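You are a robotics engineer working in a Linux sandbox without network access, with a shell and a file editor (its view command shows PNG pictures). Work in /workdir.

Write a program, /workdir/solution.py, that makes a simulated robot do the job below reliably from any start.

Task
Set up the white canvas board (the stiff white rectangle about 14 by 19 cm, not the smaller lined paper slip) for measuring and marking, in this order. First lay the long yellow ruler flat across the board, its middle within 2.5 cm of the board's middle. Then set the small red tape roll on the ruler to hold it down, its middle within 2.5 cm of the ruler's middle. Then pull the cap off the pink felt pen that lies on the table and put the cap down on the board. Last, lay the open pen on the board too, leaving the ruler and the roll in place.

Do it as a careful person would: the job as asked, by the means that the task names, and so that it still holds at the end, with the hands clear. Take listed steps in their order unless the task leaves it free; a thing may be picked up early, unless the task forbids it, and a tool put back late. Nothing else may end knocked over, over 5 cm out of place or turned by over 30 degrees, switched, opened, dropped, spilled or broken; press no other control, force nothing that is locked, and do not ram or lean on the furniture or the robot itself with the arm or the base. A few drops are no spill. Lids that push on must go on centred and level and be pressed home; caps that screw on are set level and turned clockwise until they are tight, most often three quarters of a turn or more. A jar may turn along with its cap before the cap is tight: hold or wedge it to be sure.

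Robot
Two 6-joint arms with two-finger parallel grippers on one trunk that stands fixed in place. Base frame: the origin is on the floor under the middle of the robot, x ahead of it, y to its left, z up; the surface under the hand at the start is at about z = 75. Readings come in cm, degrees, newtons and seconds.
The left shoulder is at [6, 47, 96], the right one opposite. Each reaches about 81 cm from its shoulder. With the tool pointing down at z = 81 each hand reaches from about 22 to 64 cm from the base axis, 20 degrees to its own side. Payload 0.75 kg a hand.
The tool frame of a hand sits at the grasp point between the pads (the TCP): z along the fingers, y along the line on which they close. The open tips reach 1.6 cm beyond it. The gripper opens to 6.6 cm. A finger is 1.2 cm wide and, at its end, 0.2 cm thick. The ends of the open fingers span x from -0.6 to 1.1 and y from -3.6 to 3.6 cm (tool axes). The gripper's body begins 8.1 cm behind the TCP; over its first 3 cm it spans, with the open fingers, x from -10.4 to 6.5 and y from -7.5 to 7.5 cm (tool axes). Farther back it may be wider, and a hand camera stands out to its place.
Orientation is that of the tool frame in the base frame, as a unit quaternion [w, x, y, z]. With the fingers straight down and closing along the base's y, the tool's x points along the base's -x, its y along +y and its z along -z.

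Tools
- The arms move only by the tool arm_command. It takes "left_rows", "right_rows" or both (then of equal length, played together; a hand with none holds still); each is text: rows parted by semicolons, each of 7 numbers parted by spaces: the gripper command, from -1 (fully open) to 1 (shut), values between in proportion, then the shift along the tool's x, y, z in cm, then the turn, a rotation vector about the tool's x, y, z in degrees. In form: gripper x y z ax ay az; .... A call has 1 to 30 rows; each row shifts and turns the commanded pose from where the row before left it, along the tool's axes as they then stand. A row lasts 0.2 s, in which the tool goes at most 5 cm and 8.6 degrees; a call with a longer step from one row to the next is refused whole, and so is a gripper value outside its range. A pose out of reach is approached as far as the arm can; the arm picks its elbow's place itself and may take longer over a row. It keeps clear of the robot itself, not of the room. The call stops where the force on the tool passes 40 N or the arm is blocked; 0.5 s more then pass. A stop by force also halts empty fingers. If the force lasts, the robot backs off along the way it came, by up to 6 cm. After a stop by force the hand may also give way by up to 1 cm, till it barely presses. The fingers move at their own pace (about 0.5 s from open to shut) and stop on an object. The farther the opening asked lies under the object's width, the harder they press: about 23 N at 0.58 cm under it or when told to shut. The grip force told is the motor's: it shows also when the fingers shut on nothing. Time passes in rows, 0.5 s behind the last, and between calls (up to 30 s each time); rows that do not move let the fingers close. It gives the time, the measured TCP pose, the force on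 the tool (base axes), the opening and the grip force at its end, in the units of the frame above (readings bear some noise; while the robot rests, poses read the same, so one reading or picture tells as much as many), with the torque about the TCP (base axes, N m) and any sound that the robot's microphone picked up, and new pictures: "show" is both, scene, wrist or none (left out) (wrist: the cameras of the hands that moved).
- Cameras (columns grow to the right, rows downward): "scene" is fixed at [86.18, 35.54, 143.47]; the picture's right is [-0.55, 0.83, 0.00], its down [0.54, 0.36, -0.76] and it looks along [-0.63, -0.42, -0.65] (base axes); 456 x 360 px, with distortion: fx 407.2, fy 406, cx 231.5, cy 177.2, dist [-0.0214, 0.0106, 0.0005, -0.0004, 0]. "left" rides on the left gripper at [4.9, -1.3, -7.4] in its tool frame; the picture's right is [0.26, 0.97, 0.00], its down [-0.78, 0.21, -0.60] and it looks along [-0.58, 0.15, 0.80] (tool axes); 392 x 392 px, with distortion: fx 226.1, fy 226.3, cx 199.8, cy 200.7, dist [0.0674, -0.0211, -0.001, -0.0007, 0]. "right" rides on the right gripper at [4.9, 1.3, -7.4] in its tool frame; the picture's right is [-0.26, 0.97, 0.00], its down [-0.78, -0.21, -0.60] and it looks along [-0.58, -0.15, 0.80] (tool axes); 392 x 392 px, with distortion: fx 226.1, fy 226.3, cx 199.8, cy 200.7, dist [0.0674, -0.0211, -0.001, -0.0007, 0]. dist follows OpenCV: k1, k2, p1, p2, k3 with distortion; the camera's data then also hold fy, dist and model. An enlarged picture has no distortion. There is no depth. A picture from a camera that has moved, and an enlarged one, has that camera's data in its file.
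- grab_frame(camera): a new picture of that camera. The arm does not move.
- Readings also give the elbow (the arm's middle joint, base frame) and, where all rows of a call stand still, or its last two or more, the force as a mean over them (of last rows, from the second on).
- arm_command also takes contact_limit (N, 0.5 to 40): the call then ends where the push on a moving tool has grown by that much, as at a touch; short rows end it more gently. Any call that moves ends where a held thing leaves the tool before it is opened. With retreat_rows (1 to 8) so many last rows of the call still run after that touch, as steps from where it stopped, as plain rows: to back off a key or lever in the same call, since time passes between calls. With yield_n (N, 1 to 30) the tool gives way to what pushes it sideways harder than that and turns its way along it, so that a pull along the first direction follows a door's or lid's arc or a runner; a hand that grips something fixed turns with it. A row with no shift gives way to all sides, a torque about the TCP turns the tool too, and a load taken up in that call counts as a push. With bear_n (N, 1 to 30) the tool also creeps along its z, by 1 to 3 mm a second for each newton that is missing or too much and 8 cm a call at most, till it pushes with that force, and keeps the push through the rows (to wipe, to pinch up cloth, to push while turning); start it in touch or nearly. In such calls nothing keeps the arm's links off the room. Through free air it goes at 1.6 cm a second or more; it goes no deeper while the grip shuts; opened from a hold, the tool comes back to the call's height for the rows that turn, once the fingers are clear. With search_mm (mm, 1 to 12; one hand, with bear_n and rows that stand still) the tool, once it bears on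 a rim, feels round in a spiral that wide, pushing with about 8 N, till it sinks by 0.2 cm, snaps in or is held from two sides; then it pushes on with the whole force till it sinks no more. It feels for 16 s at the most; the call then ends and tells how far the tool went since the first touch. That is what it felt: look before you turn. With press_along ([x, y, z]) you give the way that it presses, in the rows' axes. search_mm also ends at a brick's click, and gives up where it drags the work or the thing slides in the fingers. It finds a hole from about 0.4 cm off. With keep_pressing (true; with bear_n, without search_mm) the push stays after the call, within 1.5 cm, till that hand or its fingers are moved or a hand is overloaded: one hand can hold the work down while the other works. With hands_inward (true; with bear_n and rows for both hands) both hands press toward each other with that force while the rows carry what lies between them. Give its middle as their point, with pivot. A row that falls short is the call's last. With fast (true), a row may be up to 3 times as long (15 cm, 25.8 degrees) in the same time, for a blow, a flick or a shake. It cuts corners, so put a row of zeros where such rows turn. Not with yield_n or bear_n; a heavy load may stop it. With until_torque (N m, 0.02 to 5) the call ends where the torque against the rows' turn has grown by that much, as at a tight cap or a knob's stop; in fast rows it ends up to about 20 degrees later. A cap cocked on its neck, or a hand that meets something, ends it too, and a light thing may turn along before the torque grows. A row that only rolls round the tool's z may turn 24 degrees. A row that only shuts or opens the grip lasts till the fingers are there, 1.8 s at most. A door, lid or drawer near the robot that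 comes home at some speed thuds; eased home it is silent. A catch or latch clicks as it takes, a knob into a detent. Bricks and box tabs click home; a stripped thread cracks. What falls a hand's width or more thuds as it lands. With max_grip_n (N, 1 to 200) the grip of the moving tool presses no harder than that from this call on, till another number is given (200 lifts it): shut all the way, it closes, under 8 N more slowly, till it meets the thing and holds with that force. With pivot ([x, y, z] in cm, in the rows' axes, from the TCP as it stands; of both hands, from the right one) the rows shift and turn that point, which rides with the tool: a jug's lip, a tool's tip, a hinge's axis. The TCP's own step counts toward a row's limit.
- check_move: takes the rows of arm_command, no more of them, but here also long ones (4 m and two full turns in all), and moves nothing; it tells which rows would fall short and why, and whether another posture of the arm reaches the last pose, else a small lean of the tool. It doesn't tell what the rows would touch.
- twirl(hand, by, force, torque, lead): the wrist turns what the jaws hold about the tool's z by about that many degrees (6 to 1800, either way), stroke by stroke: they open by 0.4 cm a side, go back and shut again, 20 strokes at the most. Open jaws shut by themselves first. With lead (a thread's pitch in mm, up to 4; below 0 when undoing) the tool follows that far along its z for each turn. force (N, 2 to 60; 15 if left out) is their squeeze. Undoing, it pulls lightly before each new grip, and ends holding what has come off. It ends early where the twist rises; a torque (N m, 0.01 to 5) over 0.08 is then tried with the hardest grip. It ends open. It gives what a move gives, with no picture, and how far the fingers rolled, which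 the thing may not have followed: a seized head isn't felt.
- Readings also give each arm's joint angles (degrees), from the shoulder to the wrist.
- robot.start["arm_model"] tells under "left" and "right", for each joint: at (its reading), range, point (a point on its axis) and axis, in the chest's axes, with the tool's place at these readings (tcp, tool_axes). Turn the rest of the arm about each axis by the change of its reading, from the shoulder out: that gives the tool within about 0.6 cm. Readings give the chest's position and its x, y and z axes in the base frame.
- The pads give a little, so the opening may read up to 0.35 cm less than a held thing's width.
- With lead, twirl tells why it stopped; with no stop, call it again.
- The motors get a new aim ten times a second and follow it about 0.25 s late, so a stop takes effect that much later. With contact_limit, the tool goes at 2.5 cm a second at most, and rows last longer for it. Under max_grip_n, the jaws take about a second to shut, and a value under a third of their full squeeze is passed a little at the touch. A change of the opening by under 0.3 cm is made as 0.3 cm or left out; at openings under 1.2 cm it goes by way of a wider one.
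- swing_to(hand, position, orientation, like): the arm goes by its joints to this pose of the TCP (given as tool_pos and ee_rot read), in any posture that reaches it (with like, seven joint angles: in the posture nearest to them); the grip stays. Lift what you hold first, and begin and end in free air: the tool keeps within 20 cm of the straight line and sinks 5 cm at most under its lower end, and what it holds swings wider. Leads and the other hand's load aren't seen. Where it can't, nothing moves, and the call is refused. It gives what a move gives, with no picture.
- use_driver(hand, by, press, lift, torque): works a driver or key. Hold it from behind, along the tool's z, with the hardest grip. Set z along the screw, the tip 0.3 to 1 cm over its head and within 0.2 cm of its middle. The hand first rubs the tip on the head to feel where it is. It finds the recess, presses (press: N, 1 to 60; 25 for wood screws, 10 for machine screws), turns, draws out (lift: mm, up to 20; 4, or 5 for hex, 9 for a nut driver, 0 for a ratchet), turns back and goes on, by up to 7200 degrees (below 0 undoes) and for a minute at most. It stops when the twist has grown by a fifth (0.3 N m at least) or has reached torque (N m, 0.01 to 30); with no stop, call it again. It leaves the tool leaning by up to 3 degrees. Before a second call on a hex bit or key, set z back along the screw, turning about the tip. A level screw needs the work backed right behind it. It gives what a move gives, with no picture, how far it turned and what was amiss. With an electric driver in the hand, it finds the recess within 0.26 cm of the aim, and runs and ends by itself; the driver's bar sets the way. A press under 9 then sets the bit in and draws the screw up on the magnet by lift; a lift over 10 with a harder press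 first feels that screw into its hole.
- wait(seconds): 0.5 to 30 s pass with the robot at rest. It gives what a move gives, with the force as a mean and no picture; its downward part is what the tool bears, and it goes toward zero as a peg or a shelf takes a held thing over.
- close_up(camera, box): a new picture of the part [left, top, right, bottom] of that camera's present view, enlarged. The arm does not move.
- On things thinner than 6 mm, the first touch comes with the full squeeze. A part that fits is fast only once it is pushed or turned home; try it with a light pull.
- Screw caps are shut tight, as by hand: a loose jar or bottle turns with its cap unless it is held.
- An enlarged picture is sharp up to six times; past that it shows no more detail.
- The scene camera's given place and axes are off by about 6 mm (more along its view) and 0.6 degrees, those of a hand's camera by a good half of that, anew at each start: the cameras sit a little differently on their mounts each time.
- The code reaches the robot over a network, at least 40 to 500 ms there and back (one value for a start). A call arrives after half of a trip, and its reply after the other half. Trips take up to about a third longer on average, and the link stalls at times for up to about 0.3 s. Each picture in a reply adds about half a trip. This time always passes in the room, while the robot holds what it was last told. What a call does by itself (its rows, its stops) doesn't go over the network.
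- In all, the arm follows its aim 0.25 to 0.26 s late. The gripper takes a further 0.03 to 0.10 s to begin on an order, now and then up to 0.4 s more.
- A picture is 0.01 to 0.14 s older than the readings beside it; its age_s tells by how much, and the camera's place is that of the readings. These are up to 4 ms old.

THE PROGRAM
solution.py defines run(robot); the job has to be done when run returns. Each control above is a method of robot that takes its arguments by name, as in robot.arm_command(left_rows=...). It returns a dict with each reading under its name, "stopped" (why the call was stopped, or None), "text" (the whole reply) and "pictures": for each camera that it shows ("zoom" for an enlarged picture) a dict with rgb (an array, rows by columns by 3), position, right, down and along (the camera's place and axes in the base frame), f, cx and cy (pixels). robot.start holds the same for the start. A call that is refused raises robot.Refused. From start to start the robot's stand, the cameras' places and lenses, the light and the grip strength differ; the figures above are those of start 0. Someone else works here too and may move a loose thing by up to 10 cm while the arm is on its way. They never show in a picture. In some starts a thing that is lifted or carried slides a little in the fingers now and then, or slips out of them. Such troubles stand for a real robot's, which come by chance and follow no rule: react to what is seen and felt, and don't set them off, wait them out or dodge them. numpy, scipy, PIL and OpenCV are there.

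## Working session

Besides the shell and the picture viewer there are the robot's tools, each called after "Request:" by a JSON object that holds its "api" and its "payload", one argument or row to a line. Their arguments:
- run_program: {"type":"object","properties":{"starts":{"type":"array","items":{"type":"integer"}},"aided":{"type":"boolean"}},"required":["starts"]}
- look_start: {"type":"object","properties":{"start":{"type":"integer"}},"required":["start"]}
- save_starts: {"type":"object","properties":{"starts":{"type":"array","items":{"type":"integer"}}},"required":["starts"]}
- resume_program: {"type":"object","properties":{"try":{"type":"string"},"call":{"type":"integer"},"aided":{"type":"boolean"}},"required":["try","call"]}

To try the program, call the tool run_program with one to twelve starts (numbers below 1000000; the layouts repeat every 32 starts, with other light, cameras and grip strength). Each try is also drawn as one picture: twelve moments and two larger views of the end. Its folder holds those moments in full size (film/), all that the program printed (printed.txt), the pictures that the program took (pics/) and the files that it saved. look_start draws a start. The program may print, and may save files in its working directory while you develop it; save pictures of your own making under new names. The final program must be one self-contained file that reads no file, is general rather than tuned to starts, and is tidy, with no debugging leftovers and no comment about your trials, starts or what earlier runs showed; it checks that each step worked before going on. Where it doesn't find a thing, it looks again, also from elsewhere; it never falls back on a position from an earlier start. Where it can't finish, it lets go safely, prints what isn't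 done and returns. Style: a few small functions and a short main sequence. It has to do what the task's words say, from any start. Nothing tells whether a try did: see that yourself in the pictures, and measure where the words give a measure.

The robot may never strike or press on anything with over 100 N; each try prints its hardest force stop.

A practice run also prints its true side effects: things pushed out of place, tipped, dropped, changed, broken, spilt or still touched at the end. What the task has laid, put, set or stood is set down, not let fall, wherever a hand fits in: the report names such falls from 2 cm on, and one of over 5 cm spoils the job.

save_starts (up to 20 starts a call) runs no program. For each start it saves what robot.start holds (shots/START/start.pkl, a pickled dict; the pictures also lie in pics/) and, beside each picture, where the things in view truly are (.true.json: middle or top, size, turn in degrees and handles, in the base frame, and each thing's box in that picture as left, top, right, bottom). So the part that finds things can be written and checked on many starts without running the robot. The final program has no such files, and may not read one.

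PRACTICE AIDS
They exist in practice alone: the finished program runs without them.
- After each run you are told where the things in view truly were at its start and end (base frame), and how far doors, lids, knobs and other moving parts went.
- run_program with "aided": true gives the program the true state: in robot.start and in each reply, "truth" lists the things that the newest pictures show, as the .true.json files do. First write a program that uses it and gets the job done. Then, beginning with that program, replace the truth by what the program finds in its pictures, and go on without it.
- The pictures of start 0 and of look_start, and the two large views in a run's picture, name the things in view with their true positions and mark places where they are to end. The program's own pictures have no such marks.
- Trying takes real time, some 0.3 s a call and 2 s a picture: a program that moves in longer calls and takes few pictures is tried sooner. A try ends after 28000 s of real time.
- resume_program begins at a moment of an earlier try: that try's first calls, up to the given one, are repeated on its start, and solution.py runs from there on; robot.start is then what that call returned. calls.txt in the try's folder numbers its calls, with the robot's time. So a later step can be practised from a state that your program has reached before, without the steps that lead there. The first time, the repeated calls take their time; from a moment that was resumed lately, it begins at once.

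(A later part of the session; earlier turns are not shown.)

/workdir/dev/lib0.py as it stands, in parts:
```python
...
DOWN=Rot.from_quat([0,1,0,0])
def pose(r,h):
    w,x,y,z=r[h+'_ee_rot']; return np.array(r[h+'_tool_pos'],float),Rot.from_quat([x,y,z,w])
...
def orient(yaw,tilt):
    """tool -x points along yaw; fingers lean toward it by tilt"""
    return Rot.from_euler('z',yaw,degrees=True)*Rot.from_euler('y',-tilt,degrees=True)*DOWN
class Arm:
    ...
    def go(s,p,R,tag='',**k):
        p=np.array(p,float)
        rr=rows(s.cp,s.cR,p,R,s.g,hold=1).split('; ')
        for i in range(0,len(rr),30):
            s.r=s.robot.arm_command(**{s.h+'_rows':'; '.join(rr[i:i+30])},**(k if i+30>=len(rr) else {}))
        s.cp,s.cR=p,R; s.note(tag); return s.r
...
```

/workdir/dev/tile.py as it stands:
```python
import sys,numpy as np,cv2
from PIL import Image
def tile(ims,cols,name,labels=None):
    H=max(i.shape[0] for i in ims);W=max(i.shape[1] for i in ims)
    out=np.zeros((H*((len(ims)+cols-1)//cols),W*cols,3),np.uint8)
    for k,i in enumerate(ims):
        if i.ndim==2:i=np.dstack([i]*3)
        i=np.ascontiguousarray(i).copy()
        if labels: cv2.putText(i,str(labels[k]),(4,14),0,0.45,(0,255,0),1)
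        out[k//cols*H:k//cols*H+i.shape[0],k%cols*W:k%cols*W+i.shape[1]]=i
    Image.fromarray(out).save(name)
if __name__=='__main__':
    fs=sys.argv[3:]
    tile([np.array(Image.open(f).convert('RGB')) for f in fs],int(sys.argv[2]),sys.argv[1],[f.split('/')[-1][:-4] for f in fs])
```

View /workdir/dev/t.png

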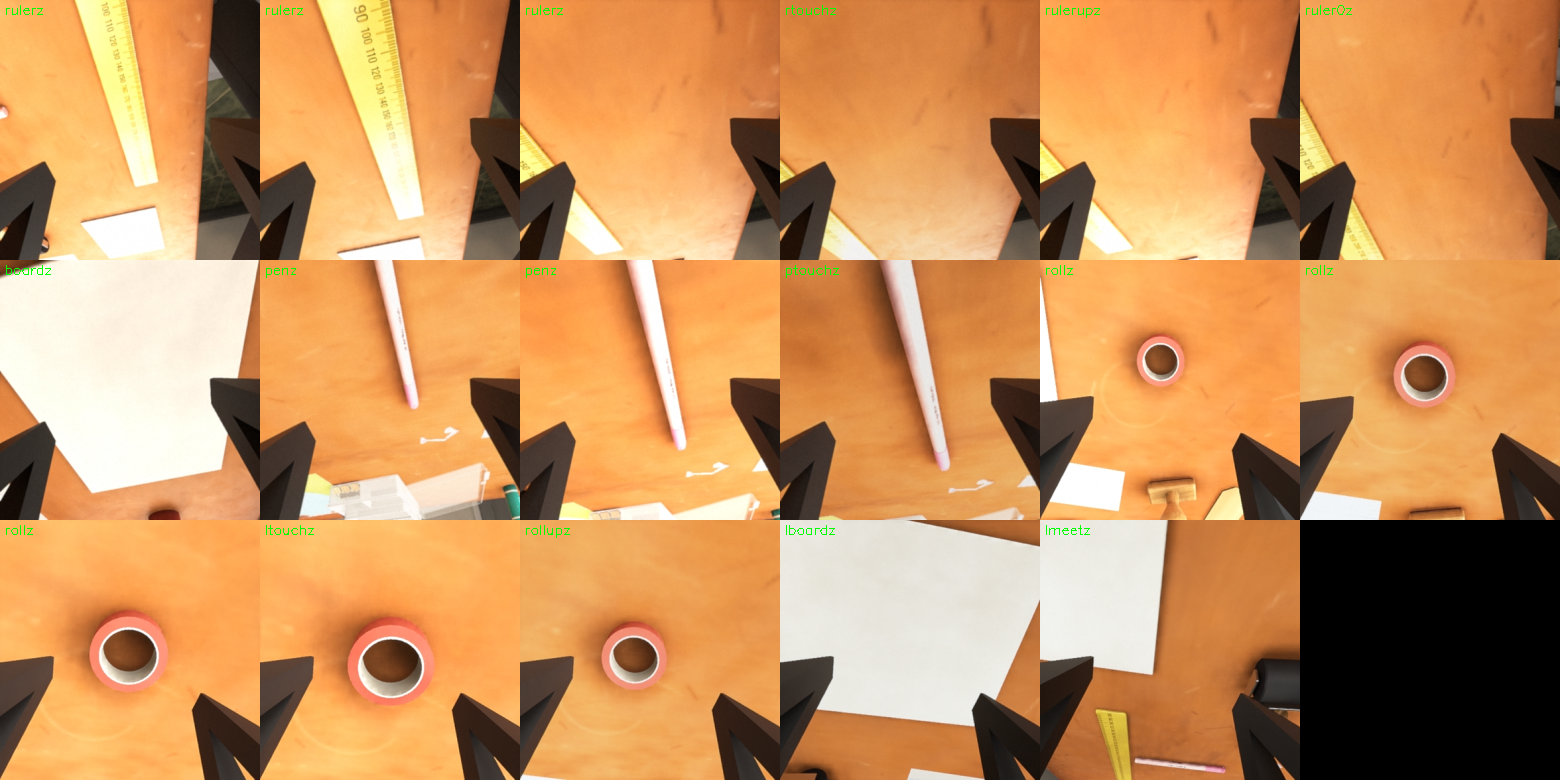

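```bash
cd /workdir; cat > dev/geo.py <<'E'
import numpy as np,cv2,pickle
from scipy.spatial.transform import Rotation as Rot
class Cam:
    def __init__(s,pic):
        s.rgb=pic['rgb']; s.p=np.array(pic['position'],float)
        R=np.array([pic['right'],pic['down'],pic['along']],float).T
        s.R=Rot.from_matrix(R).as_matrix()
        s.K=np.array([[pic['f'],0,pic['cx']],[0,pic.get('fy',pic['f']),pic['cy']],[0,0,1.]])
        s.dist=np.array(pic.get('dist',np.zeros(5)),float)
    def project(s,P):
        c=(np.asarray(P,float)-s.p)@s.R
        z=np.maximum(c[...,2],1e-3)
        x,y=c[...,0]/z,c[...,1]/z
        k1,k2,p1,p2,k3=s.dist
        if k1:
            r=np.minimum(x*x+y*y,2.5); f=1+k1*r+k2*r*r
            x,y=x*f+2*p1*x*y+p2*(r+2*x*x),y*f+p1*(r+2*y*y)+2*p2*x*y
        return np.stack([s.K[0,0]*x+s.K[0,2],s.K[1,1]*y+s.K[1,2]],-1)
    def ortho(s,x0,y0,nx,ny,res,z,img=None):
        X,Y=np.meshgrid(x0+res*np.arange(nx),y0+res*np.arange(ny),indexing='ij')
        uv=s.project(np.stack([X,Y,np.full_like(X,z)],-1)).astype(np.float32)
        img=s.rgb if img is None else img
        h,w=img.shape[:2]
        ok=(uv[...,0]>=0)&(uv[...,0]<=w-1)&(uv[...,1]>=0)&(uv[...,1]<=h-1)
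        return cv2.remap(img,uv[...,0],uv[...,1],cv2.INTER_LINEAR),ok
E
python3 - <<'E'
import sys; sys.path.insert(0,'dev')
from geo import *; from tile import tile
def bp(rgb,ok,s1,s2):
    g=np.log(rgb[...,1].astype(np.float32)+10); w=ok.astype(np.float32)
    b=lambda s:cv2.GaussianBlur(g*w,(0,0),s)/(cv2.GaussianBlur(w,(0,0),s)+1e-6)
    return (b(s1)-b(s2))*w
ims=[]
for st in (0,2):
    log=pickle.load(open(f'runs/004_start{st}/log.pkl','rb'))
    tiles=[Cam(r['pictures']['zoom']) for t,h,r,_,_ in log if t=='tile']
    dx=0 if st==0 else -10
    for tag,k,(x0,y0) in (('rulerz',1,(22+dx,-38)),('rollz',1,(30+dx,10))):
        c=[Cam(r['pictures']['zoom']) for t,h,r,_,_ in log if t==tag][k]
        acc=0;W=0
        for t in tiles:
            o,ok=t.ortho(x0,y0,300,300,0.1,75); ok&=o[...,0]>100; acc=acc+bp(o,ok,1,8);W=W+ok
        o,ok=c.ortho(x0,y0,300,300,0.1,75); ok&=o[...,0]>100
        ims+=[np.clip(128+acc/np.maximum(W,1)*3000,0,255).astype(np.uint8),np.clip(128+bp(o,ok,1,8)*3000,0,255).astype(np.uint8)]
tile(ims,4,'dev/t.png')
E
```

```text
(no output)
```

View /workdir/dev/t.png

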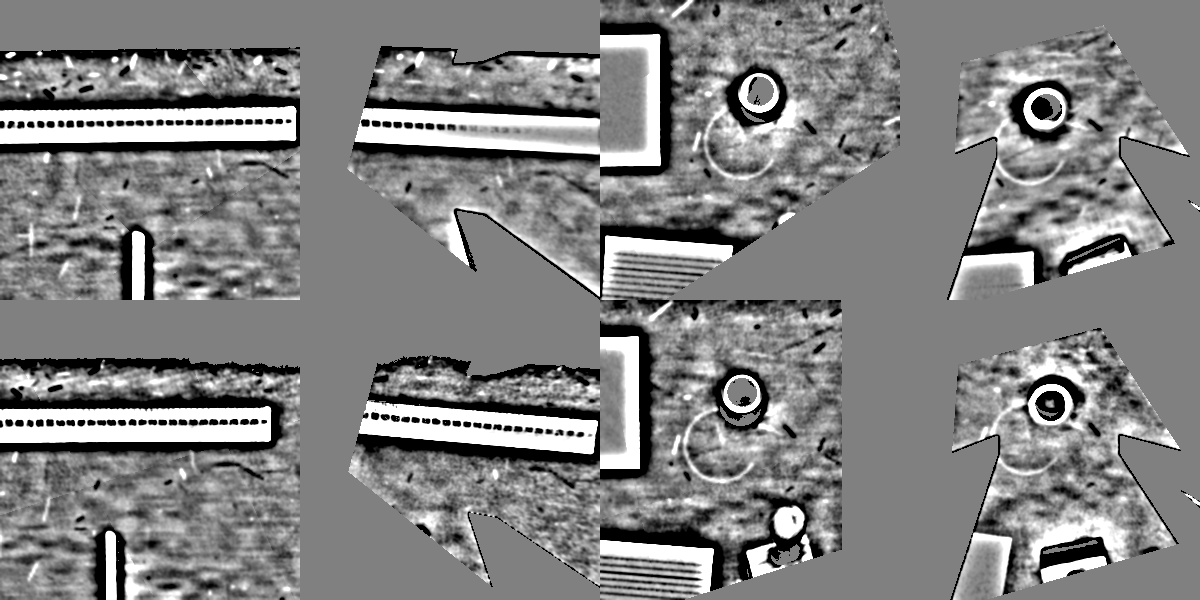

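```bash
cd /workdir; cat > dev/reg.py <<'E'
from geo import *
import copy
TZ=75.0
def blur(a,s): return cv2.GaussianBlur(a,(0,0),s)
def grain(cam,x0,y0,nx,ny,res):
    """gradient field of the table's grain in top view, with weight"""
    lum=np.log(cam.rgb.astype(np.float32).mean(2)+8)
    dark=cv2.dilate((cam.rgb.max(2)<90).astype(np.uint8),np.ones((7,7),np.uint8)).astype(np.float32)
    o,ok=cam.ortho(x0,y0,nx*2,ny*2,res/2,TZ,np.dstack([blur(lum,0.8),dark]))
    ok&=o[...,1]<0.01
    g=blur(o[...,0],0.22/res)[::2,::2]; ok=ok[::2,::2]
    gx,gy=np.gradient(g,res)
    mag=np.hypot(gx,gy)
    bad=(mag>0.33)|~ok
    w=1-cv2.dilate(bad.astype(np.uint8),cv2.getStructuringElement(cv2.MORPH_ELLIPSE,(7,7))).astype(np.float32)
    G=np.dstack([gx,gy])*w[...,None]
    G-=(blur(G,0.6/res)/(blur(w,0.6/res)[...,None]+1e-4))*w[...,None]
    sd=np.sqrt(blur((G*G).sum(2),1.5/res)/(blur(w,1.5/res)+1e-4))+0.01
    return np.clip(G/sd[...,None],-3,3).astype(np.float32),w
class Map:
    res=0.1; x0,y0,nx,ny=10,-60,700,1100
    def __init__(s,tiles):
        G=0;W=0
        for t in tiles:
            g,w=grain(t,s.x0,s.y0,s.nx,s.ny,s.res); G=G+g;W=W+w
        s.G=(G/np.maximum(W,1)[...,None]).astype(np.float32); s.w=(W>0).astype(np.float32)
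def moved(cam,d):
    c=copy.copy(cam); c.R=Rot.from_rotvec(d[:3]).as_matrix()@cam.R; c.p=cam.p+d[3:]; return c
def flow(cam,P,D):
    """where table points P (n,2), as placed by cam, lie if cam is really moved by D (m,6)"""
    ray=np.c_[P,np.full(len(P),TZ)]-cam.p
    ray=np.einsum('mij,nj->mni',Rot.from_rotvec(D[:,:3]).as_matrix(),ray)
    p=cam.p+D[:,3:]
    t=(TZ-p[:,2:3])/np.minimum(ray[...,2],-1e-3)
    return p[:,None,:2]+ray[...,:2]*t[...,None]-P
def window(cam,M):
    h=cam.p[2]-TZ; a=cam.R[:,2]; fw=a[:2]/np.linalg.norm(a[:2])
    c=cam.p[:2]+fw*h*0.7; n=int(np.clip(h*2.6,24,44)/M.res)//2*2
    i=int(np.clip((c[0]-M.x0)/M.res-n/2,0,M.nx-n)); j=int(np.clip((c[1]-M.y0)/M.res-n/2,0,M.ny-n))
    return i,j,n
def view(cam,M):
    i,j,n=window(cam,M)
    G,w=grain(cam,M.x0+i*M.res,M.y0+j*M.res,n,n,M.res)
    X,Y=np.meshgrid(M.x0+(i+np.arange(n))*M.res,M.y0+(j+np.arange(n))*M.res,indexing='ij')
    far=np.hypot(X-cam.p[0],Y-cam.p[1])>2.2*(cam.p[2]-TZ)
    w[far]=0;G[far]=0
    return i,j,n,G,w
def search(cam,M,step,reach,ang,dz,N,rng):
    i,j,n,G,w=view(cam,M)
    r=int(reach/M.res/step); pad=r*step
    MG=np.pad(M.G,((pad,pad),(pad,pad),(0,0)))[i:i+n+2*pad,j:j+n+2*pad]
    s=0.6*step
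    G=np.ascontiguousarray(blur(G,s)[::step,::step]);MG=np.ascontiguousarray(blur(MG,s)[::step,::step]);w=w[::step,::step]
    k=int(3.0/M.res/step); P=[];V=[]
    for a in range(0,G.shape[0]-k+1,k):
        for b in range(0,G.shape[1]-k+1,k):
            ww=w[a:a+k,b:b+k]
            if ww.mean()<0.25: continue
            V.append(cv2.matchTemplate(MG[a:a+k+2*r,b:b+k+2*r],G[a:a+k,b:b+k],cv2.TM_CCORR))
            ia,ib=np.nonzero(ww)
            P.append([M.x0+(i+(a+ia.mean())*step)*M.res,M.y0+(j+(b+ib.mean())*step)*M.res])
    if len(P)<4: return cam,0
    P=np.array(P);V=np.array(V); u=M.res*step
    D=np.zeros((N,6));D[1:,:3]=rng.normal(0,np.radians(ang),(N-1,3));D[1:,5]=rng.normal(0,dz,N-1)
    F=flow(cam,P,D); mean=F.mean(1); D[:,3:5]-=mean
    F=np.clip(np.rint((F-mean[:,None])/u).astype(int),-r,r)
    Vp=np.lib.stride_tricks.sliding_window_view(np.pad(V,((0,0),(r,r),(r,r))),(2*r+1,2*r+1),(1,2))
    S=np.zeros((N,2*r+1,2*r+1),np.float32)
    for q in range(len(P)): S+=Vp[q,F[:,q,0]+r,F[:,q,1]+r]
    m,a,b=np.unravel_index(S.argmax(),S.shape)
    d=D[m].copy(); d[3:5]+=(np.array([a,b])-r)*u
    return moved(cam,d),float((S.max()-S.mean())/S.std())
def refine(cam,M,cam0,its=8):
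    for it in range(its):
        i,j,n,G,w=view(cam,M)
        MG=M.G[i:i+n,j:j+n]; w=cv2.erode(w*M.w[i:i+n,j:j+n],np.ones((3,3),np.uint8))
        s=1.5 if it<3 else 0.7
        G=blur(G,s);MG=blur(MG,s)
        a,b=np.nonzero(w[::2,::2]); a*=2;b*=2
        if len(a)<200: return cam,0,None
        P=np.c_[M.x0+(i+a)*M.res,M.y0+(j+b)*M.res]
        Jf=flow(cam,P,np.eye(6)*1e-3)/1e-3
        def jac(I):
            dx,dy=np.gradient(I,M.res,axis=(0,1))
            return (dx[a,b][None]*Jf[...,0:1]+dy[a,b][None]*Jf[...,1:2]).reshape(6,-1)
        J1,J2=jac(G),jac(MG); e=(G-MG)[a,b].ravel()
        H=(J1@J2.T+J2@J1.T)/2; H=H+0.15*(J1@J1.T+J2@J2.T)/2
        d=np.linalg.solve(H,(J1+J2)@e/2)
        cam=moved(cam,d)
        ncc=(G[a,b]*MG[a,b]).sum()/np.sqrt((G[a,b]**2).sum()*(MG[a,b]**2).sum())
    cov=np.linalg.inv(H)*e.var()*6
    return cam,ncc,(len(a)*4*M.res**2,np.sqrt(np.diag(cov)))
def register(cam0,M):
    rng=np.random.default_rng(0)
    cam,s1=search(cam0,M,2,4.0,3.5,0.7,2500,rng)
    cam,s2=search(cam,M,1,1.0,1.5,0.3,1500,rng)
    cam,ncc,info=refine(cam,M,cam0)
    return cam,(s1,s2,ncc,info)
E
cat > dev/t_reg.py <<'E'
import sys,time; sys.path.insert(0,'dev')
from reg import *
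from lib0 import pose
np.set_printoptions(precision=2,suppress=True,linewidth=200)
for run in sys.argv[1:]:
    log=pickle.load(open(f'runs/{run}/log.pkl','rb'))
    M=Map([Cam(r['pictures']['zoom']) for t,h,r,_,_ in log if t=='tile'])
    last=None
    for t,h,r,_,_ in log:
        if h not in('left','right'): continue
        if h+'_tool_pos' in r and 'zoom' not in r['pictures']: last=r
        for k,p in r['pictures'].items():
            if k!='zoom': continue
            c0=Cam(p); t0=time.time(); c,(s1,s2,ncc,info)=register(c0,M)
            tp,tR=pose(last,h); dR=c.R@c0.R.T; tt=c.p+dR@(tp-c0.p)
            rv=np.degrees(Rot.from_matrix(dR).as_rotvec())
            print(f'{t:9s} z{tp[2]:.0f} s {s1:.1f} {s2:.1f} ncc {ncc:.2f} A {info[0] if info else 0:.0f} dTCP',tt-tp,'rot',rv,'tool',tR.inv().apply(rv),'sd',np.degrees(info[1][:3]).max().round(2) if info else '',f'{time.time()-t0:.1f}s')
E
python3 dev/t_reg.py 004_start0 004_start2
```

```text
rulerz    z91 s 20.0 6.8 ncc 0.56 A 476 dTCP [ 0.71  1.92 -0.49] rot [-2.07  2.62  2.85] tool [-3.45  2.05 -1.79] sd 0.05 0.7s
rulerz    z85 s 14.5 6.3 ncc 0.52 A 282 dTCP [ 0.61  2.09 -0.52] rot [-1.16  2.59  3.31] tool [-3.58  1.12 -2.21] sd 0.07 0.5s
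rulerz    z81 s 6.9 5.7 ncc 0.42 A 125 dTCP [ 0.64  2.29 -0.41] rot [-0.68  3.07  3.52] tool [-4.12  0.64 -2.22] sd 0.16 0.3s
rtouchz   z79 s 7.7 6.1 ncc 0.42 A 92 dTCP [ 0.62  2.39 -0.4 ] rot [-0.51  3.03  3.76] tool [-4.16  0.46 -2.46] sd 0.2 0.3s
rulerupz  z82 s 10.6 6.0 ncc 0.51 A 155 dTCP [ 0.55  2.22 -0.47] rot [-0.9   2.64  3.32] tool [-3.61  0.93 -2.22] sd 0.12 0.4s
ruler0z   z83 s 12.8 5.6 ncc 0.59 A 127 dTCP [ 1.08  1.55 -0.65] rot [-3.3   2.03  2.46] tool [-2.04  3.3  -2.45] sd 0.19 0.5s
boardz    z82 s 5.8 4.3 ncc 0.09 A 371 dTCP [-3.95  1.74  2.18] rot [-4.72 -3.02  1.67] tool [ 2.25  4.73 -2.6 ] sd 0.13 0.5s
penz      z87 s 18.6 6.0 ncc 0.70 A 359 dTCP [ 2.05  0.8  -0.74] rot [-3.6   0.53  0.36] tool [ 3.09  0.54 -1.89] sd 0.05 0.7s
penz      z82 s 15.6 5.0 ncc 0.70 A 185 dTCP [ 2.04  0.8  -0.5 ] rot [-3.67  0.62  0.61] tool [ 3.06  0.61 -2.12] sd 0.09 0.4s
ptouchz   z80 s 12.0 4.7 ncc 0.71 A 106 dTCP [ 1.99  0.8  -0.38] rot [-3.63  0.81  0.73] tool [ 2.97  0.8  -2.21] sd 0.16 0.3s
rollz     z90 s 21.8 5.8 ncc 0.76 A 335 dTCP [-0.34  1.43  0.32] rot [ 1.63  0.35 -5.86] tool [-1.67  0.4   5.84] sd 0.1 0.8s
rollz     z85 s 18.4 5.6 ncc 0.73 A 248 dTCP [-0.28  1.39  0.33] rot [ 1.37  0.78 -6.2 ] tool [-1.31  0.9   6.19] sd 0.11 0.7s
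rollz     z81 s 14.7 5.3 ncc 0.72 A 161 dTCP [-0.36  1.31  0.24] rot [ 1.32  0.55 -6.39] tool [-1.25  0.65  6.4 ] sd 0.14 0.4s
ltouchz   z79 s 13.2 5.6 ncc 0.69 A 120 dTCP [-0.33  1.32  0.2 ] rot [ 1.23  0.69 -6.5 ] tool [-1.16  0.8   6.5 ] sd 0.17 0.4s
rollupz   z83 s 17.1 5.7 ncc 0.73 A 221 dTCP [-0.31  1.37  0.31] rot [ 1.2   0.86 -6.18] tool [-1.33  0.84  6.16] sd 0.11 0.6s
lboardz   z84 s 12.2 4.6 ncc 0.44 A 259 dTCP [-0.08  0.82  0.36] rot [ 2.71  0.22 -4.65] tool [-2.7   0.25  4.66] sd 0.16 0.6s
lmeetz    z83 s 14.8 6.3 ncc 0.64 A 245 dTCP [ 0.25  1.49 -0.16] rot [ 1.91 -2.25 -5.64] tool [0.37 1.9  6.06] sd 0.08 0.5s
rulerz    z91 s 19.5 6.3 ncc 0.49 A 443 dTCP [ 0.59 -2.1   0.2 ] rot [-0.38 -2.04  5.2 ] tool [ 0.08  0.26 -5.59] sd 0.06 0.8s
rulerz    z84 s 16.8 6.3 ncc 0.52 A 261 dTCP [ 0.51 -2.01  0.17] rot [-0.28 -1.98  5.4 ] tool [-0.05  0.16 -5.75] sd 0.08 0.6s
rulerz    z81 s 12.2 6.1 ncc 0.49 A 113 dTCP [ 0.45 -1.91  0.06] rot [ 0.02 -1.8   5.38] tool [-0.22 -0.13 -5.66] sd 0.15 0.3s
rtouchz   z80 s 9.4 5.0 ncc 0.46 A 84 dTCP [ 0.51 -1.89  0.06] rot [ 0.04 -1.45  5.65] tool [-0.64 -0.15 -5.8 ] sd 0.2 0.3s
rulerupz  z82 s 14.1 5.9 ncc 0.52 A 155 dTCP [ 0.44 -2.    0.15] rot [-0.19 -1.96  5.43] tool [-0.    0.18 -5.77] sd 0.11 0.4s
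ruler0z   z82 s 13.8 6.2 ncc 0.48 A 136 dTCP [ 0.61 -1.9   0.31] rot [-0.1  -0.82  5.55] tool [ 0.77  0.03 -5.56] sd 0.18 0.5s
boardz    z82 s 8.9 4.2 ncc 0.10 A 191 dTCP [ 0.49 -2.55 -0.75] rot [ 3.3  -4.89  7.49] tool [ 2.11 -3.4  -8.66] sd 0.22 0.4s
penz      z87 s 19.8 6.5 ncc 0.63 A 394 dTCP [ 0.53 -1.06  0.44] rot [-2.33 -0.84  5.36] tool [-0.22 -0.8  -5.84] sd 0.05 0.7s
penz      z82 s 14.6 4.9 ncc 0.66 A 192 dTCP [ 0.47 -0.98  0.32] rot [-2.26 -0.76  5.49] tool [-0.36 -0.72 -5.94] sd 0.09 0.4s
ptouchz   z80 s 13.0 4.8 ncc 0.69 A 135 dTCP [ 0.42 -1.    0.37] rot [-2.1  -0.53  5.73] tool [-0.61 -0.48 -6.07] sd 0.12 0.3s
rollz     z91 s 19.1 5.7 ncc 0.59 A 302 dTCP [ 0.19 -1.02  0.47] rot [ 1.14 -0.95  4.7 ] tool [-1.18 -1.01 -4.68] sd 0.17 0.8s
rollz     z85 s 16.9 5.3 ncc 0.58 A 255 dTCP [ 0.2  -1.11  0.41] rot [ 1.23 -0.61  4.5 ] tool [-1.29 -0.68 -4.47] sd 0.14 0.7s
rollz     z81 s 14.8 5.4 ncc 0.59 A 166 dTCP [ 0.12 -1.1   0.3 ] rot [ 1.15 -0.92  4.31] tool [-1.2  -0.98 -4.28] sd 0.15 0.5s
ltouchz   z79 s 12.8 4.9 ncc 0.60 A 128 dTCP [ 0.12 -1.06  0.3 ] rot [ 0.72 -0.76  3.96] tool [-0.76 -0.82 -3.94] sd 0.21 0.4s
rollupz   z84 s 16.5 5.6 ncc 0.58 A 232 dTCP [ 0.16 -1.09  0.32] rot [ 1.31 -1.26  4.3 ] tool [-1.26 -1.23 -4.33] sd 0.14 0.6s
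lboardz   z84 s 11.5 4.9 ncc 0.34 A 264 dTCP [ 0.32 -1.53  0.2 ] rot [ 1.6  -1.65  5.35] tool [-1.62 -1.68 -5.33] sd 0.17 0.6s
lmeetz    z84 s 16.0 7.0 ncc 0.52 A 258 dTCP [ 0.22 -0.65  0.  ] rot [1.34 1.63 4.04] tool [-0.24  1.36 -4.34] sd 0.09 0.5s
```

```bash
cd /workdir; cat > dev/kin.py <<'E'
import numpy as np
from scipy.spatial.transform import Rotation as Rot
J=[0,1,3,4,5,6]
class Chain:
    def __init__(s,start,h):
        m=start['arm_model'][h]; o=np.array(start['chest position'])
        s.at=np.array(m['at'])[J]; s.pt=np.array(m['point'])[J]+o; s.ax=np.array(m['axis'])[J]; s.ax/=np.linalg.norm(s.ax,axis=1)[:,None]
        s.p=np.array(m['tcp'])+o; s.R=Rot.from_matrix(np.array(m['tool_axes']).T).as_matrix(); s.lim=np.array(m['range'])[J]
    def fk(s,q):
        R=np.eye(3);t=np.zeros(3);A=[];P=[]
        Rs=Rot.from_rotvec(s.ax*np.radians(q-s.at)[:,None]).as_matrix()
        for a,p,Ri in zip(s.ax,s.pt,Rs):
            A.append(R@a);P.append(R@p+t); t=t+R@(p-Ri@p); R=R@Ri
        p=R@s.p+t;A=np.array(A)
        return p,R@s.R,np.vstack([np.cross(A,p-np.array(P)).T,A.T])*np.pi/180
    def ik(s,p,R,q):
        q=np.array(q,float)
        for _ in range(40):
            p0,R0,Jm=s.fk(q); e=np.r_[p-p0,Rot.from_matrix(R@R0.T).as_rotvec()]
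            d=np.linalg.solve(Jm,e); q+=d*min(1,15/np.abs(d).max())
            if np.abs(d).max()<1e-3: break
        return q
E
python3 - <<'E'
import sys,pickle; sys.path.insert(0,'dev')
from kin import *; from lib0 import pose
np.set_printoptions(precision=2,suppress=True,linewidth=200,floatmode='fixed',sign='+')
for run in ('004_start0','004_start2'):
    log=pickle.load(open(f'runs/{run}/log.pkl','rb')); st=log[0][2]
    for hh in ('right','left'):
        C=Chain(st,hh); ql=np.array(st[hh+'_joint angles'])[J]
        for t,h,r,cp,cR in log:
            if h!=hh or cp is None or 'touch' in t: continue
            q=np.array(r[h+'_joint angles'])[J]; p,R=pose(r,h); qm=C.ik(p,R.as_matrix(),q); qc=C.ik(cp,cR,q)
            print(f'{h[0]} {t:8s}',''.join('+' if d>1 else '-' if d<-1 else '0' for d in q-ql),'lag',qc-qm,'model err',np.abs(qm-q).max().round(2)); ql=q
E
python3 - <<'E'
import sys,pickle,cv2; sys.path.insert(0,'/workdir/dev')
from tile import tile
import numpy as np
log=pickle.load(open('/workdir/runs/004_start0/log.pkl','rb'))
g=lambda tag,k:[r['pictures']['zoom']['rgb'] for t,h,r,_,_ in log if t==tag][k]
ims=[cv2.resize((255*(g(t,k)/255.)**0.6).astype(np.uint8),(560,560),interpolation=cv2.INTER_CUBIC) for t,k in (('rollz',2),('ptouchz',0))]+[g('ltouchs',0)]
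tile(ims,3,'/workdir/dev/t.png')
E
```

```text
r park     --+0-- lag [+0.44 -0.76 +0.41 -0.67 -0.25 +0.27] model err 0.04
r via      ++++-- lag [-0.04 +0.93 -0.71 -0.08 -0.18 -0.48] model err 0.09
r ruler    +0++-- lag [+0.23 +1.07 +0.05 +0.03 -0.24 -0.18] model err 0.11
r ruler    0+++-- lag [+0.01 +1.00 -0.02 -0.12 -0.14 -0.08] model err 0.15
r ruler    0+0+-- lag [-0.12 +1.10 +0.21 -0.12 -0.39 -0.38] model err 0.19
r rulerup  0-0-++ lag [+0.05 +0.07 -0.66 -0.16 +0.02 +0.20] model err 0.05
r ruler0   +0--++ lag [+0.38 +1.65 -1.17 -0.47 -0.09 +0.56] model err 0.08
r board    ++-+++ lag [+0.01 +0.86 -1.20 +0.29 +0.19 +0.25] model err 0.1
r via      --+--+ lag [-0.04 -0.53 -0.49 -0.36 +0.01 +0.46] model err 0.17
r pen      +++--+ lag [+0.20 +1.74 -1.00 -0.44 +0.53 +0.29] model err 0.17
r pen      0++--+ lag [+0.14 +1.98 -0.81 -0.99 -0.34 +0.81] model err 0.09
r via      -+-++- lag [-0.34 +1.10 -1.65 +0.01 +0.81 -0.34] model err 0.05
l park     --+0-- lag [+0.54 -1.09 +0.05 -0.83 +0.95 +0.40] model err 0.06
l roll     ++-0-+ lag [+0.31 +0.66 -0.21 -0.64 -0.50 +0.59] model err 0.15
l roll     0++0-0 lag [+0.39 +1.34 -0.25 -0.70 -0.05 +0.80] model err 0.13
l roll     0+00-0 lag [+0.39 +0.88 +0.57 -0.63 -0.48 +0.69] model err 0.06
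l rollup   0-00+0 lag [+0.24 -0.46 -1.28 -0.61 +0.55 +0.73] model err 0.16
l lboard   ++-0++ lag [+0.36 +2.66 -3.75 -0.13 +1.58 +0.41] model err 0.08
l lmeet    -+-+-- lag [-0.03 +1.66 -2.52 -0.45 +0.98 +0.53] model err 0.08
r park     --+0+- lag [+0.20 -1.09 +0.35 -0.56 +0.37 +0.02] model err 0.14
r via      +-++-- lag [+0.31 +1.15 +0.14 +0.25 +0.02 -0.01] model err 0.15
r ruler    ++++-0 lag [+0.17 +1.27 +0.05 +0.26 +0.07 +0.06] model err 0.18
r ruler    0+++-- lag [+0.08 +1.01 +0.15 +0.05 +0.21 +0.07] model err 0.28
r ruler    0+++-- lag [+0.20 +1.13 +0.27 +0.15 -0.10 +0.08] model err 0.15
r rulerup  0-0-++ lag [+0.15 +0.67 -0.83 +0.08 +0.25 +0.06] model err 0.24
r ruler0   ++--++ lag [+0.08 +2.13 -1.34 +0.37 +0.13 -0.06] model err 0.1
r board    ++-+++ lag [+0.05 +1.45 -1.73 +1.05 +0.50 -0.23] model err 0.12
r via      --+--+ lag [-0.12 +0.00 -0.33 +0.18 -0.43 -0.19] model err 0.1
r pen      +++--+ lag [+0.06 +1.79 -1.13 +0.24 +0.12 -0.06] model err 0.07
r pen      0++--+ lag [+0.09 +1.79 -0.55 +0.03 -0.27 +0.30] model err 0.15
r via      ---++- lag [-0.27 -0.17 -1.51 +0.31 +0.66 -0.30] model err 0.1
l park     --+0+- lag [+0.47 -0.75 +0.17 -0.64 +0.23 +0.54] model err 0.06
l roll     +++0-+ lag [+0.29 +0.88 +0.22 -0.34 -0.22 +0.58] model err 0.09
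l roll     0++0-0 lag [+0.11 +1.00 +0.44 -0.29 -0.31 +0.42] model err 0.06
l roll     0++0-0 lag [+0.09 +0.92 +0.60 -0.34 -0.40 +0.46] model err 0.06
l rollup   0-00+0 lag [+0.14 +0.09 -1.47 -0.28 +0.48 +0.45] model err 0.07
l lboard   ++-0++ lag [+0.10 +1.79 -2.02 +0.03 +0.65 +0.09] model err 0.14
l lmeet    -+++-- lag [+0.05 +1.80 -2.07 -0.15 +0.55 +0.46] model err 0.19
```

View /workdir/dev/t.png

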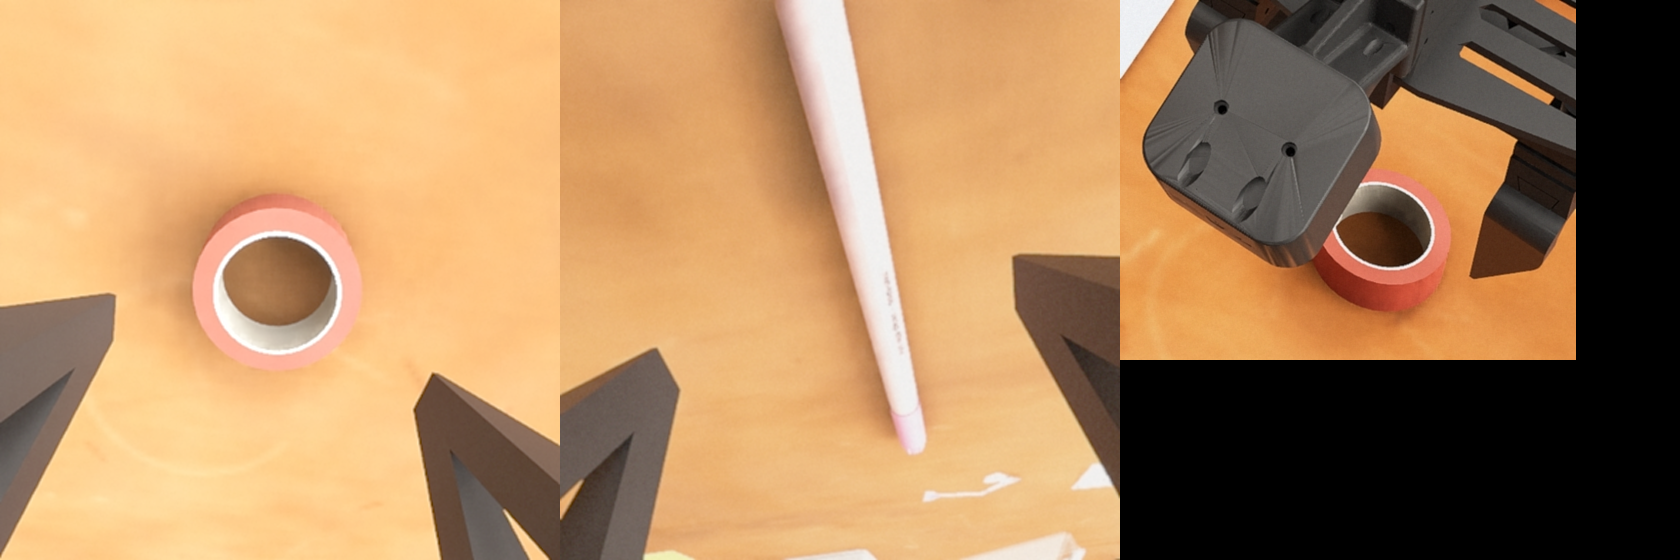

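```bash
cd /workdir; cat > solution.py <<'E'
import sys; sys.path.insert(0,'/workdir/dev')
from lib0 import *
from kin import *
import io,contextlib
np.set_printoptions(precision=2,suppress=True,linewidth=200,floatmode='fixed',sign='+')
def run(robot):
    log=[]; out=[]
    with contextlib.redirect_stdout(io.StringIO()):
      for h,poses in (('right',[([30,-28,86],orient(90,20)),([42,-2,86],orient(90,25))]),('left',[([32,25,86],orient(0,0)),([38,10,86],orient(0,0))])):
        a=Arm(robot,h,log); a.cR=DOWN; C=Chain(robot.start,h)
        for p,R in poses:
            a.go(p,R); q0=C.ik(a.cp,a.cR.as_matrix(),np.array(a.r[h+'_joint angles'])[J])
            sg=np.array([1,1,-1,1,1,1.]); L=[]
            for d in (2.5,-2.5,2.5,0,0.5,1,1.5,2,2.5):
                qc=q0+d*sg; p,R,_=C.fk(qc); a.go(p,Rot.from_matrix(R))
                pm,Rm=pose(a.r,h); L.append((qc-C.ik(pm,Rm.as_matrix(),qc))*sg)
            a.r=robot.wait(seconds=3); pm,Rm=pose(a.r,h); Lw=(qc-C.ik(pm,Rm.as_matrix(),qc))*sg
            out.append(f'{h[0]} b {(L[0]+L[2]-2*L[1])/4} c {(L[2]+L[1])/2*sg} slow-fast {L[-1]-L[2]} creep {Lw-L[-1]}')
        a.go([35,42 if h=='left' else -42,100],DOWN)
    open('out.txt','w').write('\n'.join(out)+'\n')
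E
cat > dev/last.sh <<'E'
ls -d runs/* | sort | tail -1 | sed 's/_start.*//'
E
```

```text
(no output)
```

Request:
{"api": "run_program", "payload": {
  "starts": [0,1,2]
}}

```text
start 0: the program ran to its end; ended at 75 s after 46 calls; force stops 0; side effects: none; picture: runs/005_start0/film.png
truly, at the start (base frame, cm): ruler middle [34.0, -25.0, 75.1], turned 90.0 degrees; canvas board middle [40.0, 6.0, 75.2], turned 90.0 degrees; paper tape roll middle [40.0, 25.0, 75.7], turned 90.0 degrees; felt pen middle [52.3, -25.0, 75.5], turned 90.0 degrees; roller drum middle [57.5, 0.0, 76.6], turned to 0.6 degrees (shut 0.0, open 360.0); lined note slip middle [57.5, 15.5, 75.0], its own corners [[60.7, 8.8, 75.0], [61.8, 21.5, 75.0], [54.3, 22.2, 75.0], [53.2, 9.5, 75.0]], 100% lying open; felt pen cap middle [58.5, -25.0, 75.5], turned 90.0 degrees; rubber stamp middle [56.0, 28.5, 78.9], turned 105.0 degrees; rubber roller middle [58.4, -6.6, 76.2], turned 98.0 degrees; gel pen cap middle [64.2, -44.7, 88.2], turned 172.0 degrees; ballpoint pen cap middle [65.6, -43.7, 87.6], turned 127.0 degrees; paper burnisher middle [66.5, 10.0, 75.3], turned 102.0 degrees; lamp cut-out middle [67.6, -22.6, 75.0], its own corners [[68.6, -25.3, 75.0], [68.9, -22.1, 75.0], [65.8, -21.4, 75.0], [67.1, -25.0, 75.0]], 100% lying open; permanent marker cap middle [67.0, -47.4, 87.7], turned 90.0 degrees; gel pen middle [64.8, -45.2, 82.4], turned 172.0 degrees; envelope cut-out middle [68.5, -14.6, 75.0], its own corners [[69.8, -17.3, 75.0], [70.5, -12.2, 75.1], [67.2, -11.7, 75.1], [66.5, -16.9, 75.0]], 100% lying open
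truly, at the end (base frame, cm): ruler middle [34.0, -25.0, 75.1], turned 90.0 degrees; canvas board middle [40.0, 6.0, 75.2], turned 90.0 degrees; paper tape roll middle [40.0, 25.0, 75.7], turned 90.0 degrees; felt pen middle [52.3, -25.0, 75.5], turned 90.0 degrees; felt pen cap middle [63.1, -48.4, 89.4], turned -91.0 degrees; gel pen cap middle [64.2, -44.7, 88.2], turned 172.0 degrees; felt pen cap middle [64.2, -50.1, 88.6], turned -41.0 degrees; ballpoint pen cap middle [65.6, -43.7, 87.6], turned 127.0 degrees; rubber stamp middle [56.0, 28.5, 78.9], turned 105.0 degrees; ink pad lid middle [57.8, 47.8, 75.2], turned to 180.0 degrees (shut 0.0, open 180.0); permanent marker cap middle [67.0, -47.4, 87.7], turned 90.0 degrees; felt pen middle [64.0, -48.1, 83.0], turned -91.0 degrees; whiteboard marker cap middle [67.0, -49.1, 87.1], turned 28.0 degrees; gel pen middle [64.8, -45.2, 82.4], turned 172.0 degrees; felt pen middle [64.9, -49.5, 82.6], turned -41.0 degrees; ballpoint pen middle [65.9, -44.4, 82.1], turned 127.0 degrees
truly, parts that move: roller drum turns from 0 (shut) to 360 (open) degrees: 0.6 at the start, 0.6 to 0.6 on the way, 0.6 at the end; ink pad lid turns from 0 (shut) to 180 (open) degrees: 180 at the start, 180 to 180 on the way, 180 at the end

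start 1: the program ran to its end; ended at 77 s after 46 calls; force stops 0; side effects: none; picture: runs/005_start1/film.png
truly, at the start (base frame, cm): ruler middle [29.0, -25.0, 75.1], turned 90.0 degrees; canvas board middle [35.0, 6.0, 75.2], turned 90.0 degrees; paper tape roll middle [35.0, 25.0, 75.7], turned 90.0 degrees; felt pen middle [47.3, -25.0, 75.5], turned 90.0 degrees; felt pen cap middle [53.5, -25.0, 75.5], turned 90.0 degrees; rubber roller middle [53.4, -6.6, 76.2], turned 98.0 degrees; lamp cut-out middle [62.6, -22.6, 75.0], its own corners [[63.6, -25.3, 75.0], [63.9, -22.1, 75.0], [60.8, -21.4, 75.0], [62.1, -25.0, 75.0]], 100% lying open; lined note slip middle [52.5, 15.5, 75.0], its own corners [[55.7, 8.8, 75.0], [56.8, 21.5, 75.0], [49.3, 22.2, 75.0], [48.2, 9.5, 75.0]], 100% lying open; roller drum middle [52.5, 0.0, 76.6], turned to 0.6 degrees (shut 0.0, open 360.0); envelope cut-out middle [63.5, -14.6, 75.0], its own corners [[64.8, -17.3, 75.0], [65.5, -12.2, 75.1], [62.2, -11.7, 75.1], [61.5, -16.9, 75.0]], 100% lying open; pencil middle [62.4, -43.9, 84.0], turned 80.0 degrees; felt pen cap middle [59.2, -50.1, 88.6], turned -41.0 degrees; rubber stamp middle [51.0, 28.5, 78.9], turned 105.0 degrees; pen cup middle [62.2, -47.4, 79.6], turned 90.0 degrees; camera cut-out middle [63.4, -3.5, 75.0], its own corners [[64.2, -5.7, 75.0], [65.1, -2.0, 75.1], [62.9, -1.4, 75.1], [62.0, -5.1, 75.0]], 100% lying open; paper burnisher middle [61.5, 10.0, 75.3], turned 102.0 degrees
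truly, at the end (base frame, cm): ruler middle [29.0, -25.0, 75.1], turned 90.0 degrees; canvas board middle [35.0, 6.0, 75.2], turned 90.0 degrees; paper tape roll middle [35.0, 25.0, 75.7], turned 90.0 degrees; felt pen middle [47.3, -25.0, 75.5], turned 90.0 degrees; felt pen cap middle [58.1, -48.4, 89.4], turned -91.0 degrees; gel pen cap middle [59.2, -44.7, 88.2], turned 172.0 degrees; felt pen cap middle [59.2, -50.1, 88.6], turned -41.0 degrees; ballpoint pen cap middle [60.6, -43.7, 87.6], turned 127.0 degrees; permanent marker cap middle [62.0, -47.4, 87.7], turned 90.0 degrees; rubber stamp middle [51.0, 28.5, 78.9], turned 105.0 degrees; felt pen middle [59.0, -48.1, 83.0], turned -91.0 degrees; whiteboard marker cap middle [62.0, -49.1, 87.1], turned 28.0 degrees; gel pen middle [59.8, -45.2, 82.4], turned 172.0 degrees; plywood tag middle [54.0, 37.5, 75.1], turned 170.0 degrees; felt pen middle [59.9, -49.5, 82.6], turned -41.0 degrees; pencil middle [62.4, -43.9, 84.0], turned 80.0 degrees
truly, parts that move: roller drum turns from 0 (shut) to 360 (open) degrees: 0.6 at the start, 0.6 to 0.6 on the way, 0.6 at the end; binder clip jaw turns from 0 (shut) to 35 (open) degrees: -0 at the start, -0 to -0 on the way, -0 at the end; binder clip jaw turns from 0 (shut) to 35 (open) degrees: -0 at the start, -0 to -0 on the way, -0 at the end

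start 2: the program ran to its end; ended at 80 s after 46 calls; force stops 0; side effects: none; picture: runs/005_start2/film.png
truly, at the start (base frame, cm): ruler middle [24.0, -25.0, 75.1], turned 90.0 degrees; canvas board middle [30.0, 6.0, 75.2], turned 90.0 degrees; paper tape roll middle [30.0, 25.0, 75.7], turned 90.0 degrees; felt pen middle [42.3, -25.0, 75.5], turned 90.0 degrees; lined note slip middle [47.5, 15.5, 75.0], its own corners [[50.7, 8.8, 75.0], [51.8, 21.5, 75.0], [44.3, 22.2, 75.0], [43.2, 9.5, 75.0]], 100% lying open; ballpoint pen cap middle [55.6, -43.7, 87.6], turned 127.0 degrees; felt pen cap middle [48.5, -25.0, 75.5], turned 90.0 degrees; roller drum middle [47.5, 0.0, 76.6], turned to 0.6 degrees (shut 0.0, open 360.0); rubber stamp middle [46.0, 28.5, 78.9], turned 105.0 degrees; lamp cut-out middle [57.6, -22.6, 75.0], its own corners [[58.6, -25.3, 75.0], [58.9, -22.1, 75.0], [55.8, -21.4, 75.0], [57.1, -25.0, 75.0]], 100% lying open; paper burnisher middle [56.5, 10.0, 75.3], turned 102.0 degrees; highlighter cap middle [58.6, -46.5, 84.8], turned -121.0 degrees; paint marker cap middle [58.6, -48.5, 86.4], turned 124.0 degrees; pen cup middle [57.2, -47.4, 79.6], turned 90.0 degrees; rubber roller middle [48.4, -6.6, 76.2], turned 98.0 degrees; envelope cut-out middle [58.5, -14.6, 75.0], its own corners [[59.8, -17.3, 75.0], [60.5, -12.2, 75.1], [57.2, -11.7, 75.1], [56.5, -16.9, 75.0]], 100% lying open
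truly, at the end (base frame, cm): ruler middle [24.0, -25.0, 75.1], turned 90.0 degrees; canvas board middle [30.0, 6.0, 75.2], turned 90.0 degrees; paper tape roll middle [30.0, 25.0, 75.7], turned 90.0 degrees; felt pen middle [42.3, -25.0, 75.5], turned 90.0 degrees; felt pen cap middle [53.1, -48.4, 89.4], turned -91.0 degrees; gel pen cap middle [54.2, -44.7, 88.2], turned 172.0 degrees; felt pen cap middle [54.2, -50.1, 88.6], turned -41.0 degrees; ballpoint pen cap middle [55.6, -43.7, 87.6], turned 127.0 degrees; permanent marker cap middle [57.0, -47.4, 87.7], turned 90.0 degrees; whiteboard marker cap middle [57.0, -49.1, 87.1], turned 28.0 degrees; felt pen middle [54.0, -48.1, 83.0], turned -91.0 degrees; gel pen middle [54.8, -45.2, 82.4], turned 172.0 degrees; paint marker cap middle [58.6, -48.5, 86.4], turned 124.0 degrees; pencil middle [57.4, -43.9, 84.0], turned 80.0 degrees; felt pen middle [54.9, -49.5, 82.6], turned -41.0 degrees; rubber stamp middle [46.0, 28.5, 78.9], turned 105.0 degrees
truly, parts that move: roller drum turns from 0 (shut) to 360 (open) degrees: 0.6 at the start, 0.6 to 0.6 on the way, 0.6 at the end; box lid turns from 0 (shut) to 188 (open) degrees: 188 at the start, 188 to 188 on the way, 188 at the end; ink pad lid turns from 0 (shut) to 180 (open) degrees: 180 at the start, 180 to 180 on the way, 180 at the end
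```

```bash
cd /workdir; cat $(sh dev/last.sh)_*/out.txt
```

```text
r b [+0.11 +0.79 +0.48 +0.31 +0.25 +0.08] c [+0.36 +0.37 +0.07 +0.82 -0.96 -0.32] slow-fast [-0.00 -0.27 -0.23 -0.31 -0.06 -0.02] creep [-0.07 +0.12 -0.01 -0.16 +0.08 +0.12]
r b [+0.19 +0.96 +0.13 +0.17 +0.10 +0.17] c [-0.08 -0.54 -0.16 +0.66 -0.38 -0.46] slow-fast [-0.08 -0.02 +0.29 +0.25 +0.25 -0.19] creep [-0.04 -0.11 -0.26 +0.05 -0.12 -0.11]
l b [+0.24 +0.85 +0.50 +0.16 +0.26 +0.19] c [+0.13 +0.13 +0.24 +0.02 -0.86 +0.08] slow-fast [-0.16 -0.21 -0.38 +0.03 -0.66 -0.19] creep [-0.03 -0.05 -0.19 -0.10 -0.07 +0.14]
l b [+0.17 +1.14 +0.47 +0.21 +0.30 +0.32] c [+0.11 -0.79 +0.54 -0.04 -0.89 +0.13] slow-fast [-0.07 +0.18 +0.89 +0.14 +0.53 -0.10] creep [-0.05 -0.16 -0.51 -0.27 -0.40 -0.19]
r b [+0.32 +0.77 +0.49 +0.13 +0.43 +0.32] c [+0.15 +0.53 +0.41 +0.94 -1.34 -0.90] slow-fast [-0.47 -0.98 -0.21 -0.49 +0.48 +0.29] creep [-0.07 -0.09 -0.22 +0.05 -0.10 -0.07]
r b [+0.17 +1.26 +0.45 +0.17 +0.14 +0.13] c [-0.09 -1.09 +0.41 +0.72 -0.69 -0.45] slow-fast [+0.18 +0.11 +0.12 -0.03 +0.11 -0.11] creep [-0.10 -0.01 -0.15 +0.04 +0.02 -0.14]
l b [+0.16 +0.94 +0.60 +0.30 +0.36 +0.02] c [+0.14 +0.27 +0.03 -0.29 -0.89 +0.28] slow-fast [-0.06 -0.27 -0.43 +0.15 -0.73 +0.29] creep [-0.02 -0.04 -0.17 -0.10 -0.06 +0.04]
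l b [+0.07 +1.14 +0.36 +0.38 +0.14 +0.13] c [+0.19 -0.63 +0.01 -0.09 -0.55 +0.18] slow-fast [-0.10 -0.15 -0.20 -0.22 -0.34 -0.26] creep [-0.04 -0.14 -0.36 +0.00 -0.22 -0.05]
r b [+0.11 +0.88 +0.36 +0.42 +0.15 -0.03] c [-0.06 +0.29 +0.17 +0.56 -0.68 -0.55] slow-fast [+0.09 -0.24 -0.17 +0.16 -0.12 -0.21] creep [-0.04 -0.07 -0.17 +0.08 -0.09 -0.06]
r b [+0.23 +1.30 +0.47 -0.05 +0.30 +0.32] c [-0.05 -0.66 -0.16 +0.85 -0.27 -0.39] slow-fast [-0.07 -0.57 -1.00 -0.06 -1.02 +0.02] creep [+0.01 -0.02 -0.02 -0.16 +0.10 +0.11]
l b [+0.05 +0.95 +0.46 +0.29 +0.24 +0.06] c [+0.13 +0.06 +0.30 -0.04 -0.90 +0.34] slow-fast [-0.02 -0.21 -0.34 -0.07 -0.54 -0.10] creep [-0.00 -0.01 -0.08 -0.11 +0.00 -0.05]
l b [+0.14 +1.30 +0.67 +0.28 +0.45 +0.06] c [+0.03 -0.88 +0.82 +0.21 -1.18 +0.02] slow-fast [+0.07 +0.05 +0.10 -0.36 -0.08 +0.31] creep [-0.08 -0.07 -0.12 +0.09 +0.02 -0.22]
```

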